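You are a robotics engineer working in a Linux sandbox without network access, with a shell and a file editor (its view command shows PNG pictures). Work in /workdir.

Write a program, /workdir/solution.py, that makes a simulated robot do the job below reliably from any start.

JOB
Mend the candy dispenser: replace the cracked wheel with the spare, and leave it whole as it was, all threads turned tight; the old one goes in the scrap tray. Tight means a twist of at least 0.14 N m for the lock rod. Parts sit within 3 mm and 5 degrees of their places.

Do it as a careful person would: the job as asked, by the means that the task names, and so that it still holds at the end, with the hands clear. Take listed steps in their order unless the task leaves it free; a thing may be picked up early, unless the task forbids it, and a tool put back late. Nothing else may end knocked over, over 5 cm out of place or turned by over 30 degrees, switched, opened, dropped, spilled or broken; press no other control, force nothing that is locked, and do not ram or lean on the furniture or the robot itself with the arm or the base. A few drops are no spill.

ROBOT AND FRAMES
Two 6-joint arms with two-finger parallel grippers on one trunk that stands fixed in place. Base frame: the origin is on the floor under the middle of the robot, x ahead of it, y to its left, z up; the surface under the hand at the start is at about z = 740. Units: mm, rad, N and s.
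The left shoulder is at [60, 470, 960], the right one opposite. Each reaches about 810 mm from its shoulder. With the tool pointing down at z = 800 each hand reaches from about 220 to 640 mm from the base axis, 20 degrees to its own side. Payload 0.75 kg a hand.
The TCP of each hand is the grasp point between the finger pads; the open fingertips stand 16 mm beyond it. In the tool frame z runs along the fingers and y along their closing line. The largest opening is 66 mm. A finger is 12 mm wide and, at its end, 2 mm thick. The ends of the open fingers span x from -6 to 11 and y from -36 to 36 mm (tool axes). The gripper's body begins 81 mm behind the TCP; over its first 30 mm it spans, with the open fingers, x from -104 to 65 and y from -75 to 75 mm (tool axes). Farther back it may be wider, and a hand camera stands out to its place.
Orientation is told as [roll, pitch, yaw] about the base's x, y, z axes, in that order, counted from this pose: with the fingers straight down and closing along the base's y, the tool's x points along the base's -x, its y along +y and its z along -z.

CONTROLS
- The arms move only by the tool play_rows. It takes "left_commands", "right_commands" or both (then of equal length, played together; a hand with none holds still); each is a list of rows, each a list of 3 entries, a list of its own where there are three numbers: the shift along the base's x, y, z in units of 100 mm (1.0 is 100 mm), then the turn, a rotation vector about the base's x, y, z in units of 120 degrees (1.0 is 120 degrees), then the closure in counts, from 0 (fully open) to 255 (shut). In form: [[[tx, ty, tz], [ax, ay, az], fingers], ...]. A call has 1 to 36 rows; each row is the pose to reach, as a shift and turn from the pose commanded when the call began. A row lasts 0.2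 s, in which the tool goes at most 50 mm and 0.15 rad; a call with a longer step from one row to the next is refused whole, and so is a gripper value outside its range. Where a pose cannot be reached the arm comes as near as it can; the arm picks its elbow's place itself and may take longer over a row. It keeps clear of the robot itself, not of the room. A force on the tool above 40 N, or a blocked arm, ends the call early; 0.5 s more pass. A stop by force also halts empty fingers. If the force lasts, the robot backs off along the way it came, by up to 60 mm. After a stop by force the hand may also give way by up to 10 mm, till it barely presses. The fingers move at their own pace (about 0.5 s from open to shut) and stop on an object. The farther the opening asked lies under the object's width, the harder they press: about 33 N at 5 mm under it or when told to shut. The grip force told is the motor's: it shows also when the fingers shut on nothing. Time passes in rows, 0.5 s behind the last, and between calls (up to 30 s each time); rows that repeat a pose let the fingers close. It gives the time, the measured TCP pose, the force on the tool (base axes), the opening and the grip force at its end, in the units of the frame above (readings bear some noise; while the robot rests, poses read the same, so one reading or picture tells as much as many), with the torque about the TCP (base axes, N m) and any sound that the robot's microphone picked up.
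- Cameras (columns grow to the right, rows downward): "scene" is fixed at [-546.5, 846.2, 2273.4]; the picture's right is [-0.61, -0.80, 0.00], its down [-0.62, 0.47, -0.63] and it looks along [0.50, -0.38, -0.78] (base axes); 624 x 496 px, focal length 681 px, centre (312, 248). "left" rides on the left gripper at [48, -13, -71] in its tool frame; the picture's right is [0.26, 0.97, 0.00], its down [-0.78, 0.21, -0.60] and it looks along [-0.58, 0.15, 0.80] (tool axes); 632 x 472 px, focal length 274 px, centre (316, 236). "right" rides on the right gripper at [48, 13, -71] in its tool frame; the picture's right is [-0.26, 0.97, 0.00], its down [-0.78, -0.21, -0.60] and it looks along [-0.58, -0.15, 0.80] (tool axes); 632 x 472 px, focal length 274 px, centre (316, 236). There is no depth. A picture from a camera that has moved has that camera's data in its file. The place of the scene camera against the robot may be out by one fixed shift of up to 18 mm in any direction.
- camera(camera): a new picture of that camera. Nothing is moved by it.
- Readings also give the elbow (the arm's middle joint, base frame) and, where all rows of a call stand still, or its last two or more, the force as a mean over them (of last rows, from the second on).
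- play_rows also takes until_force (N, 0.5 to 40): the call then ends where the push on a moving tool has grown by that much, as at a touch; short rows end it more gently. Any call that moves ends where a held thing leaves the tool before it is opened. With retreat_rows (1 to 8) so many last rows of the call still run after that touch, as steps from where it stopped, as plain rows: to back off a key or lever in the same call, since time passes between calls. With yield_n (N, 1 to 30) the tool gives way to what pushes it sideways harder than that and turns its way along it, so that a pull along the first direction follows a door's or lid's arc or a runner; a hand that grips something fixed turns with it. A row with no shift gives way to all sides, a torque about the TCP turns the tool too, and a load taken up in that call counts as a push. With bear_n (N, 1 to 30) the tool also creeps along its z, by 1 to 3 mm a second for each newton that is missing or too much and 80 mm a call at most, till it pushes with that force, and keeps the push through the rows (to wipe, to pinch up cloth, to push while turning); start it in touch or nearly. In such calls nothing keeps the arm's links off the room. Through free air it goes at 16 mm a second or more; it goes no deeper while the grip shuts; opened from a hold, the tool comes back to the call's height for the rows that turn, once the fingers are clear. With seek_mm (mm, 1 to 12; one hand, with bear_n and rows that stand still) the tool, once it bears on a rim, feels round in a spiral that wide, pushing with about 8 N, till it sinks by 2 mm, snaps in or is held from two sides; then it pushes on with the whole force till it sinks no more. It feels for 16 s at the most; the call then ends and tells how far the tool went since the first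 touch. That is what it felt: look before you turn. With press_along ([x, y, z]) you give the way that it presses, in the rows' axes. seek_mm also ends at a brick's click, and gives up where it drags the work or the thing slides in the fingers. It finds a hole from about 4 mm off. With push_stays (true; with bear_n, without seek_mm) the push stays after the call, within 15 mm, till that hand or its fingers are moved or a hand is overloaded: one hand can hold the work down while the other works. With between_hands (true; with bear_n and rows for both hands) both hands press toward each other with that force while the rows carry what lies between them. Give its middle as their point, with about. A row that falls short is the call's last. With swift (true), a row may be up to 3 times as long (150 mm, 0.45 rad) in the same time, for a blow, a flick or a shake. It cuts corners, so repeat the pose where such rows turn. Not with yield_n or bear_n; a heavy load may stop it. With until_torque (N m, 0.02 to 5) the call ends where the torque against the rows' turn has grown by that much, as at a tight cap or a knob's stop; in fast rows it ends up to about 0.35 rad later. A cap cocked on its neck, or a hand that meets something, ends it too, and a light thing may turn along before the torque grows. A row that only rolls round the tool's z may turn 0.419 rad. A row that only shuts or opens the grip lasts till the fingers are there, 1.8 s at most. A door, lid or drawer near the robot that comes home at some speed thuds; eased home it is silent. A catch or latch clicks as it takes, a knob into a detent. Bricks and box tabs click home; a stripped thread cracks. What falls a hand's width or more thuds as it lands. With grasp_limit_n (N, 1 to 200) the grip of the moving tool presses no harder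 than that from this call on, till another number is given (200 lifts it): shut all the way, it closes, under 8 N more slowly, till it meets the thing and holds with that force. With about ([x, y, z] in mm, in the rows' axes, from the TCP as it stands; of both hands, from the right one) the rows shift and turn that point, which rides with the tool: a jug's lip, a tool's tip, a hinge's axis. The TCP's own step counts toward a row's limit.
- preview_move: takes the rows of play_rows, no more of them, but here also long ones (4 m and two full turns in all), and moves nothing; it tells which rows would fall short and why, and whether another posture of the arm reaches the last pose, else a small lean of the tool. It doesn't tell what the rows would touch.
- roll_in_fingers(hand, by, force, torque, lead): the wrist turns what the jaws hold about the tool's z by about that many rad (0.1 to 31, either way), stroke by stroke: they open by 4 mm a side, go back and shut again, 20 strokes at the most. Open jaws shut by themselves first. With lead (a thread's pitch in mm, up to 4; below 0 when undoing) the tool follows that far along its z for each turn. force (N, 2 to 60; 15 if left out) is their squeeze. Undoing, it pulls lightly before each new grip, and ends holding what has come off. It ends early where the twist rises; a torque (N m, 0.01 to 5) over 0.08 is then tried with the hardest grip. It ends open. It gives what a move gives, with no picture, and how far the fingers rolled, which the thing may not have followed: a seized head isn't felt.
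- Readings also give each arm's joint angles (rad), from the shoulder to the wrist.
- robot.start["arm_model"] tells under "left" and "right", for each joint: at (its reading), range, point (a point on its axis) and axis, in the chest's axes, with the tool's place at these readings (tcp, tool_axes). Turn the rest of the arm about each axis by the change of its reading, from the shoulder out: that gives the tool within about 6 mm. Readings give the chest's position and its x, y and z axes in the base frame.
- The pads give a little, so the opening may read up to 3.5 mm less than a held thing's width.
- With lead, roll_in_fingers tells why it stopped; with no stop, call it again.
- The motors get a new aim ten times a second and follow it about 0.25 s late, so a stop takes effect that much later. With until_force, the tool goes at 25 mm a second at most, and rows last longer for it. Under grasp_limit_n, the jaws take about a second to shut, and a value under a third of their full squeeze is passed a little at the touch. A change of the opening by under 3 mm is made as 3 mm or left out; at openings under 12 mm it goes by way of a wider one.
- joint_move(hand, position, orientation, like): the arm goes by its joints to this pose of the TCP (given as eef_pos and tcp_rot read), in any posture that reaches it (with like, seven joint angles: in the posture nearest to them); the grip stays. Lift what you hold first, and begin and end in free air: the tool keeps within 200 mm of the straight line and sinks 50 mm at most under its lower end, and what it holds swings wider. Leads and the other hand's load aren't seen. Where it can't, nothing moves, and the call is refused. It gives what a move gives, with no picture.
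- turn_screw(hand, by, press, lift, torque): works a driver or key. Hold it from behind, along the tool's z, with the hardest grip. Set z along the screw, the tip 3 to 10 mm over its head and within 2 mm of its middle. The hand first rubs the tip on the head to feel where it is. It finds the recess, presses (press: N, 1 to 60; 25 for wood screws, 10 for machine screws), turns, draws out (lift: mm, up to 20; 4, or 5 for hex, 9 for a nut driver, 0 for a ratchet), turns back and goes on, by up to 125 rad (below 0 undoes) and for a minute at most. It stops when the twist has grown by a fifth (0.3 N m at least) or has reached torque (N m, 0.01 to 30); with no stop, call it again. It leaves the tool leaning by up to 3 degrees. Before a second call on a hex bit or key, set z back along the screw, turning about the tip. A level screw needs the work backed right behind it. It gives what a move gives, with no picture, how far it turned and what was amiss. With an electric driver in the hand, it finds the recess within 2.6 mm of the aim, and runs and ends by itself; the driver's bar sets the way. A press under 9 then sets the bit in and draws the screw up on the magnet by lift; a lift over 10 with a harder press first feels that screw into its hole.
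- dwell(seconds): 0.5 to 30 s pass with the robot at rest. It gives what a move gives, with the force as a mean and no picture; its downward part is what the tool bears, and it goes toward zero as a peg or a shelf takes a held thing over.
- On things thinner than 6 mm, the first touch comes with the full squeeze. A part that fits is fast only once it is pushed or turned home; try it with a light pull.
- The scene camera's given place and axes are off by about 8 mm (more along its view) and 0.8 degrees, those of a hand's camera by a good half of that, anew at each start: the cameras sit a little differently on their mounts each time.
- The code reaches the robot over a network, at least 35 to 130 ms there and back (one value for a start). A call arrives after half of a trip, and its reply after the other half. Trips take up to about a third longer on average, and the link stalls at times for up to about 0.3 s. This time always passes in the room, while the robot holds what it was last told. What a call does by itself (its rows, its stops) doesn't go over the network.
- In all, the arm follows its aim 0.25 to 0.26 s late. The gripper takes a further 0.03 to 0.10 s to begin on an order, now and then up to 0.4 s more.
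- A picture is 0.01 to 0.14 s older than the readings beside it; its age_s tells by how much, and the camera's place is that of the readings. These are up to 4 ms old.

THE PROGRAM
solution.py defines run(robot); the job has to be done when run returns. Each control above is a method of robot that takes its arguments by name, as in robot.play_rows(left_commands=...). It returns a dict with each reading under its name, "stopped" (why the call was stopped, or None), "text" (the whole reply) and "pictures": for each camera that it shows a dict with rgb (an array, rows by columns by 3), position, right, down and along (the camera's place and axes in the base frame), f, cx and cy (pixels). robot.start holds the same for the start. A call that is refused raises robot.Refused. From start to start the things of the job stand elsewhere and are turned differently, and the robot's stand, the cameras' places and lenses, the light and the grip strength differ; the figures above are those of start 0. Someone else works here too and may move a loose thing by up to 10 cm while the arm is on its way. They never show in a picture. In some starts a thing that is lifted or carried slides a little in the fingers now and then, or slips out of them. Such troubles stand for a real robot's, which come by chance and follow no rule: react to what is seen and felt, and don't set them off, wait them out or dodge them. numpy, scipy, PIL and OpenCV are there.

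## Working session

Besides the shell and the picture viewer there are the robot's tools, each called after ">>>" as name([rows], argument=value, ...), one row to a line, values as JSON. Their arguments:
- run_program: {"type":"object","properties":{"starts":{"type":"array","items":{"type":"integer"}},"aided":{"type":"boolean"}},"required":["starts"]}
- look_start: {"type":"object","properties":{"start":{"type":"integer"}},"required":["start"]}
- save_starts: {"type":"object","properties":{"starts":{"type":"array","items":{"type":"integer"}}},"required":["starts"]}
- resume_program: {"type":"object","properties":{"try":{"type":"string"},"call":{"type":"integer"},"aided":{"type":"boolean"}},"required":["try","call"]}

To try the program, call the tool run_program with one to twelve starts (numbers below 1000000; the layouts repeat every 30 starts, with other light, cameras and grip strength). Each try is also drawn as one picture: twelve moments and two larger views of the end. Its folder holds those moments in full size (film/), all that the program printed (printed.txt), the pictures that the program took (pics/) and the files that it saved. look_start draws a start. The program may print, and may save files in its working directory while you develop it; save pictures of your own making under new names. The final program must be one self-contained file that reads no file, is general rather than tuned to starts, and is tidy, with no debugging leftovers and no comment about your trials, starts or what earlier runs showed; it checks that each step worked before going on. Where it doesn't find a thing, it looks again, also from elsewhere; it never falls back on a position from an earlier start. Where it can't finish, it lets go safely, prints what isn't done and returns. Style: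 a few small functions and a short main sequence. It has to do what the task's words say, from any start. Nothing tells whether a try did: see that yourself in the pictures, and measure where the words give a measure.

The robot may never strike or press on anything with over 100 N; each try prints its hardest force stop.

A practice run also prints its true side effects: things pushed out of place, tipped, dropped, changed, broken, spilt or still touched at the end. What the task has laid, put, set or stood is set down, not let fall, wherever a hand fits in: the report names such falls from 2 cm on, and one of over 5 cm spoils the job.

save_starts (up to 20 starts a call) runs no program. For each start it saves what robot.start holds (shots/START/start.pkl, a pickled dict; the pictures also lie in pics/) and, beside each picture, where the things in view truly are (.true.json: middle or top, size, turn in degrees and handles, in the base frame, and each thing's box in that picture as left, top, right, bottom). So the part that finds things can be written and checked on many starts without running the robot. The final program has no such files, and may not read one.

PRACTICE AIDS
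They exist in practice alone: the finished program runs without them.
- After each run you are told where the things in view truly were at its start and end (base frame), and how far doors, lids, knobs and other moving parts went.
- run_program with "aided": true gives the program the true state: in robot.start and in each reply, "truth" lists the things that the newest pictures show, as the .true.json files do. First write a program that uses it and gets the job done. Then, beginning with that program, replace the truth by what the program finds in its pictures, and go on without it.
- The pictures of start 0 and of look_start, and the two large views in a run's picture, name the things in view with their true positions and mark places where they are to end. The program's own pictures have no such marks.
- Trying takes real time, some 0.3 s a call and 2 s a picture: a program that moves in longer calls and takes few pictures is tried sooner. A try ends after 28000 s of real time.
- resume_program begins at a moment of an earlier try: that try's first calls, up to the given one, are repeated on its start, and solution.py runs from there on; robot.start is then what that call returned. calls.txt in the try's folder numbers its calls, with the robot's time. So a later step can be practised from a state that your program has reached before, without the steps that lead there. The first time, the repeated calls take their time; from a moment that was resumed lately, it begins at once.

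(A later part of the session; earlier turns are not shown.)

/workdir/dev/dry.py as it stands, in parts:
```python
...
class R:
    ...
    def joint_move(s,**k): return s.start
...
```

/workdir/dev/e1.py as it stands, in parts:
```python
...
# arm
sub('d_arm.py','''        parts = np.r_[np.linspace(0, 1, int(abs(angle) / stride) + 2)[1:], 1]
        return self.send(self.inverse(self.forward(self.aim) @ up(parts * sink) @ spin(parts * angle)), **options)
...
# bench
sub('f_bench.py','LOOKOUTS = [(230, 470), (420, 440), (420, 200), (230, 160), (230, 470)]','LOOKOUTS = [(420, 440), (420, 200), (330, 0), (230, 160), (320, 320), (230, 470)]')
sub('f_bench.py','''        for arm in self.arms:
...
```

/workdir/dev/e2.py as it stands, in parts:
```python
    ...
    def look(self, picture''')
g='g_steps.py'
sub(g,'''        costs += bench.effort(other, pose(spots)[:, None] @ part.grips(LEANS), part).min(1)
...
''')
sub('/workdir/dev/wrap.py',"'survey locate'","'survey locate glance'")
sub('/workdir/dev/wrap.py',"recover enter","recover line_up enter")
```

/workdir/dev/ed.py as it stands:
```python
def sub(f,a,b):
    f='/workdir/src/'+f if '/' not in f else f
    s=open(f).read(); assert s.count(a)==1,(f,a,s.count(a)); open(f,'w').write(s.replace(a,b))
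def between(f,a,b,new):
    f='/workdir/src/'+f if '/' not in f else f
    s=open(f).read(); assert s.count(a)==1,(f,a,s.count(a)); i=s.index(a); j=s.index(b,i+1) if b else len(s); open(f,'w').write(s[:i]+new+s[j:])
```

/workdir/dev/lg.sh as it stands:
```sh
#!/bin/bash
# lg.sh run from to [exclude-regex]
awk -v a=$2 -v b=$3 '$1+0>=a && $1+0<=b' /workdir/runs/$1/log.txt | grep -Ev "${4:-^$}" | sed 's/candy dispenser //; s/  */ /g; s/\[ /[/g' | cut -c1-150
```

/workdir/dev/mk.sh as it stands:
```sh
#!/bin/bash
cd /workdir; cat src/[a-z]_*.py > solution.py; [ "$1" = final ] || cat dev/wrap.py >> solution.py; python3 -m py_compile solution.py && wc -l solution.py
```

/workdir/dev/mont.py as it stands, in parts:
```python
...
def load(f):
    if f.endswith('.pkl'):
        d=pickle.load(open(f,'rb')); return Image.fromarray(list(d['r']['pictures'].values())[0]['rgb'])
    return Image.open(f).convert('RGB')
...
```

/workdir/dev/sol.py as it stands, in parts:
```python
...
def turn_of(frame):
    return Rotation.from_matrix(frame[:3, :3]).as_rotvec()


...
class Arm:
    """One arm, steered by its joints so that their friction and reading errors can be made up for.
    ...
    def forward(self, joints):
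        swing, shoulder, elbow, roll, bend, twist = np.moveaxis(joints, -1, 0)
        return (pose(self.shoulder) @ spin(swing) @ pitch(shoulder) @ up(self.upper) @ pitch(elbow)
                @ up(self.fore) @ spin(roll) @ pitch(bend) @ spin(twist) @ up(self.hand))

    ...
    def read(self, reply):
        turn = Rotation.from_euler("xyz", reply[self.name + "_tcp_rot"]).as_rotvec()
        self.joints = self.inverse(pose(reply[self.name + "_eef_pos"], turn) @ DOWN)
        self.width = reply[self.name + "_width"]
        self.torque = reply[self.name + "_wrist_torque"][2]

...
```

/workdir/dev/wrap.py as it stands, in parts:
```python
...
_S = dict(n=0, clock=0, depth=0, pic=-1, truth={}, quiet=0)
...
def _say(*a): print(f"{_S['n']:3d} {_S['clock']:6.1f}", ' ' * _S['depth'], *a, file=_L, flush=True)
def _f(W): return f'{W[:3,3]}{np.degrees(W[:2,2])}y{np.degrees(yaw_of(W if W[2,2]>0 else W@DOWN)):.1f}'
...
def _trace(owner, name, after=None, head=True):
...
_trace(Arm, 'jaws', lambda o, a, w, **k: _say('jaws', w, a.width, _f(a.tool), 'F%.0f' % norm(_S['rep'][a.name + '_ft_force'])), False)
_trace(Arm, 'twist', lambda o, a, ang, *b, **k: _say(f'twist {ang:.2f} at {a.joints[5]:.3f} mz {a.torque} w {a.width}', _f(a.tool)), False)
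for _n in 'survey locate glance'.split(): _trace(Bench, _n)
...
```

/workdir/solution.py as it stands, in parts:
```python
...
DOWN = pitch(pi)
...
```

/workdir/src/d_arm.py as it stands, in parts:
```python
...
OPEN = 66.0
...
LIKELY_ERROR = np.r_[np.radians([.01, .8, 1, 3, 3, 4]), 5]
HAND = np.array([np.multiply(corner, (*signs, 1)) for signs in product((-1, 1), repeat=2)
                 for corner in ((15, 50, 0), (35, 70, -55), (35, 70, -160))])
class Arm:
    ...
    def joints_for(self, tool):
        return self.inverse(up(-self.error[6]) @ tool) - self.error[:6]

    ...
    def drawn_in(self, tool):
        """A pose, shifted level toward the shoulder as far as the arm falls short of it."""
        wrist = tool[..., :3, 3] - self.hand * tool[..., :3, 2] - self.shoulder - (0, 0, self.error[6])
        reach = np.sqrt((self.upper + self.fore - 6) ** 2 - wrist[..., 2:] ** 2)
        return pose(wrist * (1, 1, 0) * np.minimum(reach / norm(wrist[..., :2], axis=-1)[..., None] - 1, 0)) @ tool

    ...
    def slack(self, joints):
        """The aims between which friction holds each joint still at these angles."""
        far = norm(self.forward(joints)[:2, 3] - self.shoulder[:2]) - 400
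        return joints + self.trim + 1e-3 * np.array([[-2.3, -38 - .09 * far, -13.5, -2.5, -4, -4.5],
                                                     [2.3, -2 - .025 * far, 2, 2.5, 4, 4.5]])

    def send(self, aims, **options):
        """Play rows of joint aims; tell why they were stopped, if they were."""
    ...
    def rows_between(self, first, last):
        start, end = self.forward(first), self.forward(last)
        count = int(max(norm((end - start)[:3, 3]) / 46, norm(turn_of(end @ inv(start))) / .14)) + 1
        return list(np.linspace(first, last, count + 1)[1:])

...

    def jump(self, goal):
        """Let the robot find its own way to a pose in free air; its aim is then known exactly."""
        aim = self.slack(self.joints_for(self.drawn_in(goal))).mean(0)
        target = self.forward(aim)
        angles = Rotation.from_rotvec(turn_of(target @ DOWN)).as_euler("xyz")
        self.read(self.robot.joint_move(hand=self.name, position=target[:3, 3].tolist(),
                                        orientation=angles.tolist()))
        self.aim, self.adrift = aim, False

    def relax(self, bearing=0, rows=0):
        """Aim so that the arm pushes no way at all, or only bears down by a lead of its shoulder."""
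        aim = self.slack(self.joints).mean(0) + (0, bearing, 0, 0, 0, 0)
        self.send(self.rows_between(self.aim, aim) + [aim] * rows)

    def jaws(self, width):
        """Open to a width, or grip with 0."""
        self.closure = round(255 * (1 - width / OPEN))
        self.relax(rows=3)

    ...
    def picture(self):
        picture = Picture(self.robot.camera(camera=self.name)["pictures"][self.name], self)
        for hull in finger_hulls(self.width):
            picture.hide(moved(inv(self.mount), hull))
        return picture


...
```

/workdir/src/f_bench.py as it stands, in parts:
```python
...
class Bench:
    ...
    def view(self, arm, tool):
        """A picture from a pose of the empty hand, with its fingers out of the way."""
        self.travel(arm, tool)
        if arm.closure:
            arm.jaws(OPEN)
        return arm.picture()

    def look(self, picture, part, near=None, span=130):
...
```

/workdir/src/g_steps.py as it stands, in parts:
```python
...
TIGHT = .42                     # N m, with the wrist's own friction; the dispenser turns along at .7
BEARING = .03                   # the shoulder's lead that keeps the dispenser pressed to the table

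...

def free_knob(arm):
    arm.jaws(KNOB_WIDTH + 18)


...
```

```bash
cd /workdir; for r in runs/047_*; do echo $r; grep -E 'CYCLE|TROUBLE|STOPPED' $r/log.txt | sed 's/  */ /g' | cut -c1-170; done
```

```text
runs/047_start2
 35 75.8 CYCLE find_things bias [ 0.6 -21.2 -4.5 -0.5 -0. 1.4] band [ 1.2 18.5 2.3 2. 6. 2.4] trim [ 2 3 -3 0 1 1 2 -3 -2 2]
123 253.1 CYCLE take_off_lid bias [ 0.3 -22.9 -5.3 -1.1 1.4 -1.9] band [ 3.1 16.4 3.9 1.1 4.5 3.4] trim [-1 4 -6 1 3 -1 -2 -4 0 6]
146 304.8 CYCLE set_aside bias [ -0. -20.8 -7.3 -1.5 3.9 -1.5] band [ 0.8 15.2 7.2 0. 1.9 0.3] trim [ 0 3 0 0 2 -1 -4 -3 0 3]
170 360.0 CYCLE set_aside bias [ -2.4 -23.8 -4.5 0.1 -0.4 -4.2] band [ 2.1 16.6 2.7 1.4 4. 2.8] trim [ 1 2 3 0 2 1 -5 -2 0 3]
219 478.2 CYCLE scrap bias [ 0.4 -20.8 -6.2 -1.6 0.1 -1.6] band [ 1.5 17.2 5.1 4.1 4.6 3.5] trim [ 0 9 0 0 2 1 -6 -3 0 5]
227 507.4 TROUBLE the spare wheel is no longer where it was
285 650.4 CYCLE put_in_spare bias [ 0.2 -20.3 -8.4 0.2 1.7 0.5] band [ 2.8 14. 9.4 2.4 1.1 4.5] trim [ 3 2 -1 0 0 0 -4 1 0 4]
325 734.8 CYCLE put_back bias [ 2.3 -18.3 -11. -0.1 4.1 1.5] band [ 3.2 19.6 2.9 4.1 4.3 3.9] trim [ 2 3 -1 0 2 1 -5 -3 0 5]
359 807.0 CYCLE put_back bias [ 1. -21.5 -8.4 -1.1 1.4 0.5] band [ 2.8 17.4 3.6 3.1 5.5 3.8] trim [-1 3 7 -2 0 -1 -6 -4 -1 -3]
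400 891.5 CYCLE put_back bias [ 1.1 -17.8 -13.1 -1.1 2.9 -1.9] band [ 2.4 16.8 4.6 2.6 2. 3.4] trim [ 1 3 1 2 -3 0 1 2 -2 -2]
528 1086.7 CYCLE tighten_rod bias [ 0.4 -21. -2.7 -1. -1. -4.9] band [ 2. 18.5 2.4 1.5 5.9 3.7] trim [ 2 1 7 0 -1 0 2 2 -2 -8]
537 1102.2 CYCLE synced bias [ -0.4 -20.2 -5. 0.2 -1. -1.4] band [ 2.3 14.7 9.8 1.3 -0.2 2.3] trim [ 2 1 7 0 -1 0 2 2 -2 -8]
runs/047_start31
 35 78.6 CYCLE find_things bias [ 1. -19.4 -5.2 -1.1 -1.9 2. ] band [ 1.8 18.8 5.6 2. 4. 3.8] trim [ 1 6 4 0 1 -2 -4 -1 0 -1]
126 265.1 CYCLE take_off_lid bias [ 1.3 -22.5 -4.2 -0.3 -0.8 0.3] band [ 0.6 16.1 6.4 1.3 2.5 1.6] trim [ 0 4 1 5 0 -2 -1 -2 -4 3]
149 315.6 CYCLE set_aside bias [ 1.6 -21.1 -5.5 -0.5 0.9 2.3] band [ 2.1 15.8 8. 1.5 4. 3.9] trim [ 0 0 3 5 -1 1 -4 1 -4 0]
172 366.7 CYCLE set_aside bias [ -1.5 -20.3 -7.5 0.1 0.9 -1.2] band [ 1.5 18.5 3.1 2.9 6.4 3.7] trim [ 1 1 3 5 0 0 -3 -2 -3 -1]
224 490.5 CYCLE scrap bias [ 0.3 -24. -0.4 -1. -4.1 1.6] band [ 2.5 15.6 6.5 1.1 2.9 3.8] trim [ 1 5 1 5 -1 -1 -2 -1 -2 2]
263 566.2 CYCLE put_in_spare bias [ 0.8 -22. -3.2 -0.2 -0.7 2.3] band [ 1.9 16.3 5.3 1.2 2.4 1.3] trim [ 1 2 3 5 1 -1 -1 -1 -3 -2]
301 641.4 CYCLE put_back bias [ 1.1 -23.3 -2.3 -1.1 -0.2 1.1] band [ 1.3 16.1 6. 1.1 2.6 3.3] trim [-1 1 3 3 -2 0 -4 2 -2 -1]
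335 713.2 CYCLE put_back bias [ 2.8 -22. -5.8 -2. 2.3 3.1] band [ 1.4 18.2 5.5 1.5 4.3 3.1] trim [ 1 3 4 1 0 2 -6 2 -2 -1]
375 796.2 CYCLE put_back bias [ 2.8 -21.9 -5. -1. -0.3 2.1] band [ 1.3 17.6 4.3 2. 5.4 1.6] trim [ 3 3 1 2 0 1 -5 -2 -4 1]
504 996.1 CYCLE tighten_rod bias [ 3.7 -18.2 -5.7 0. -1.6 4. ] band [ 0.9 18.2 3.7 1.9 5.1 2.2] trim [ 2 -1 12 2 -4 1 -8 5 -3 -7]
513 1011.5 CYCLE synced bias [ 2. -20.9 -3.9 -1.5 -0.9 1. ] band [ 1.2 17.3 3.9 2. 5.5 2.2] trim [ 2 -1 12 2 -4 1 -8 5 -3 -7]
runs/047_start38
 35 75.4 CYCLE find_things bias [ 0.5 -21.9 -4.3 0.5 -1.1 1.8] band [ 1.6 20.3 4.9 1.5 4.6 1.8] trim [ 1 1 5 0 -1 3 -2 0 2 -2]
118 240.7 CYCLE take_off_lid bias [ 0.2 -21.1 -6. -2. -1.4 1.9] band [ 0.5 17.3 7.8 1. 5.4 2.8] trim [-1 1 -2 0 4 2 0 -4 1 1]
141 290.6 CYCLE set_aside bias [ -0.2 -19.6 -9.8 -0.8 2.1 3.3] band [ 2.4 18.4 8.7 2.3 2.7 4.9] trim [ 1 1 0 -1 5 -2 0 -3 -1 -1]
165 343.2 CYCLE set_aside bias [ -2.3 -19.6 -8.3 -0.4 0.4 -0.8] band [ 1.7 18.7 6.4 1.4 4.9 4.2] trim [ 2 1 0 0 3 -1 1 -4 -1 2]
210 446.5 CYCLE scrap bias [ -0. -22. -6.2 -0.6 -1.2 1. ] band [ 2.2 18.8 9.6 1.1 3.1 4.1] trim [ 1 5 -3 0 0 -4 0 -3 -2 5]
251 526.9 CYCLE put_in_spare bias [ -0.2 -21.2 -9.7 -0.8 0.9 1.8] band [ 2.2 20.8 4.7 1.8 5.5 1.7] trim [ 2 2 -3 -1 0 0 -4 -1 -4 2]
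257 542.6 TROUBLE the brush disc is no longer where it was
293 616.1 CYCLE put_back bias [ 0.4 -19.3 -12.1 -2.6 3.1 1.7] band [ 3.1 19.4 6.1 0.6 6.2 3.9] trim [ 2 0 -8 -1 1 -1 2 -4 -4 6]
305 642.1 STOPPED stopped in row 7 (left hand): the held thing left the tool; the commanded pose is now the measured one
305 642.1 TROUBLE stopped in row 7 (left hand): the held thing left the tool; the commanded pose is now the measured one
345 719.4 CYCLE put_back bias [ -0.2 -19.4 -8.2 0.5 -0.2 1.3] band [-0.2 19.4 7.3 2.5 4.6 2.2] trim [ 0 0 0 1 -1 1 0 -4 0 -3]
386 799.9 CYCLE put_back bias [ -1.5 -21.3 -5.8 0.5 0.1 -0.5] band [ 1.9 17.6 9.7 2. 3.2 0.9] trim [ 1 -2 7 2 -2 0 -6 2 0 -9]
519 997.6 CYCLE tighten_rod bias [ 0.1 -18.1 -7.6 -1.4 -1.6 0.1] band [ 2.1 20.4 4. 1.4 5.8 4.6] trim [-1 1 9 1 -2 0 -3 2 1 -9]
528 1012.4 CYCLE synced bias [ 0.4 -18.7 -8.8 -0.6 -0.2 1.9] band [ 1.1 21. 4.6 3. 5.7 3.6] trim [-1 1 9 1 -2 0 -3 2 1 -9]
```

```bash
cd /workdir; cat dev/sol.py | head -30; cat dev/exp_knob.py; cat > dev/t26.py <<'E'
import sys; sys.path.insert(0,'/workdir/dev')
import pickle, glob, numpy as np
exec(''.join(open(f).read() for f in sorted(glob.glob('/workdir/src/[a-z]_*.py'))))
np.set_printoptions(precision=2, suppress=True, linewidth=200)
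arm=Arm.__new__(Arm); arm.shoulder=np.array([60,470,960.]); arm.upper,arm.fore,arm.hand=305.83,299.96,199.81
for r in sorted(glob.glob('/workdir/runs/047_*')):
    f=open(r+'/cyc.pk','rb'); D=[];T=[]
    while True:
        try: tag,aim,q,F,M=pickle.load(f)
        except EOFError: break
        W=arm.forward(q); J=[]
        for j in range(6):
            W2=arm.forward(q+1e-5*np.eye(6)[j]); J.append(np.r_[(W2-W)[:3,3]/1e3,turn_of(W2@inv(W))]/1e-5)
        D.append(aim-q); T.append(np.array(J)@np.r_[F,M])
    D=np.array(D);T=np.array(T)
    print(r, 'tau half', (T[::2].mean(0)-T[1::2].mean(0))/2, 'tau mean', T.mean(0), 'sd', T[::2].std(0))
    print('   lead half', (D[::2].mean(0)-D[1::2].mean(0))/2*1e3, 'k', (T[::2].mean(0)-T[1::2].mean(0))/(D[::2].mean(0)-D[1::2].mean(0)), 'sd', D[::2].std(0)*1e3)
E
python3 dev/t26.py
```

```text
"""Mend the candy dispenser: swap its cracked wheel for the spare and close it up again.

The left hand undoes the lock rod and sets the lid (with the rod standing in it), the globe and
the brush disc aside. The cracked wheel goes to the scrap tray, the spare onto the post, the
other parts go back as they were, and the rod is turned tight. Parts are found by fitting their
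edges to the pictures of the hand cameras. Lengths are in mm, angles in rad, poses are 4x4.
"""
from contextlib import suppress
from dataclasses import dataclass
from itertools import product
from math import pi, radians
from operator import itemgetter

import cv2
import numpy as np
from numpy.linalg import inv, norm
from scipy import ndimage
from scipy.optimize import least_squares
from scipy.spatial.transform import Rotation

TABLE = 740.0


class Trouble(Exception):
    """A step did not work out."""


# ---------------------------------------------------------------- geometry

def pose(position=(0, 0, 0), turn=(0, 0, 0)):

def _run(robot):
    bench = Bench(robot)
    arm = bench.worker = bench.arms[0]
    for lookout in lookouts(arm)[1:]:
        if bench.look(bench.view(arm, lookout), bench.lid, lookout, 400): break
    globals()['set_aside'] = lambda *a, **k: None
    for step in (take_off_lid, tighten_rod):
        _say('RESULT', persist(bench, step))
/workdir/runs/047_start2 tau half [-0.18 -1.78 -1.05 -0.17 -0.02 -0.02] tau mean [-0.02  0.46  0.12 -0.01 -0.2  -0.  ] sd [0.17 0.46 0.73 0.11 0.34 0.02]
   lead half [ 2.19 16.81  4.89  2.15  3.59  3.09] k [ -83.95 -105.65 -214.72  -79.48   -4.57   -7.22] sd [2.16 3.31 5.81 2.25 3.98 3.67]
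/workdir/runs/047_start31 tau half [-0.16 -1.8  -1.11 -0.14 -0.09 -0.03] tau mean [-0.01  0.46  0.09 -0.01 -0.22 -0.01] sd [0.21 0.41 0.81 0.11 0.4  0.02]
   lead half [ 1.49 17.14  5.3   1.69  4.1   2.76] k [-104.43 -105.15 -210.09  -83.51  -22.06  -10.14] sd [1.7  2.98 3.96 1.44 2.76 2.46]
/workdir/runs/047_start38 tau half [-0.16 -2.29 -1.76 -0.14 -0.35 -0.02] tau mean [ 0.    0.42 -0.06 -0.01 -0.28 -0.  ] sd [0.28 0.25 0.34 0.14 0.15 0.02]
   lead half [ 1.7  19.27  6.7   1.69  4.71  3.17] k [ -96.23 -118.78 -262.61  -83.83  -74.44   -5.89] sd [1.82 2.73 4.67 2.2  2.96 3.  ]
```

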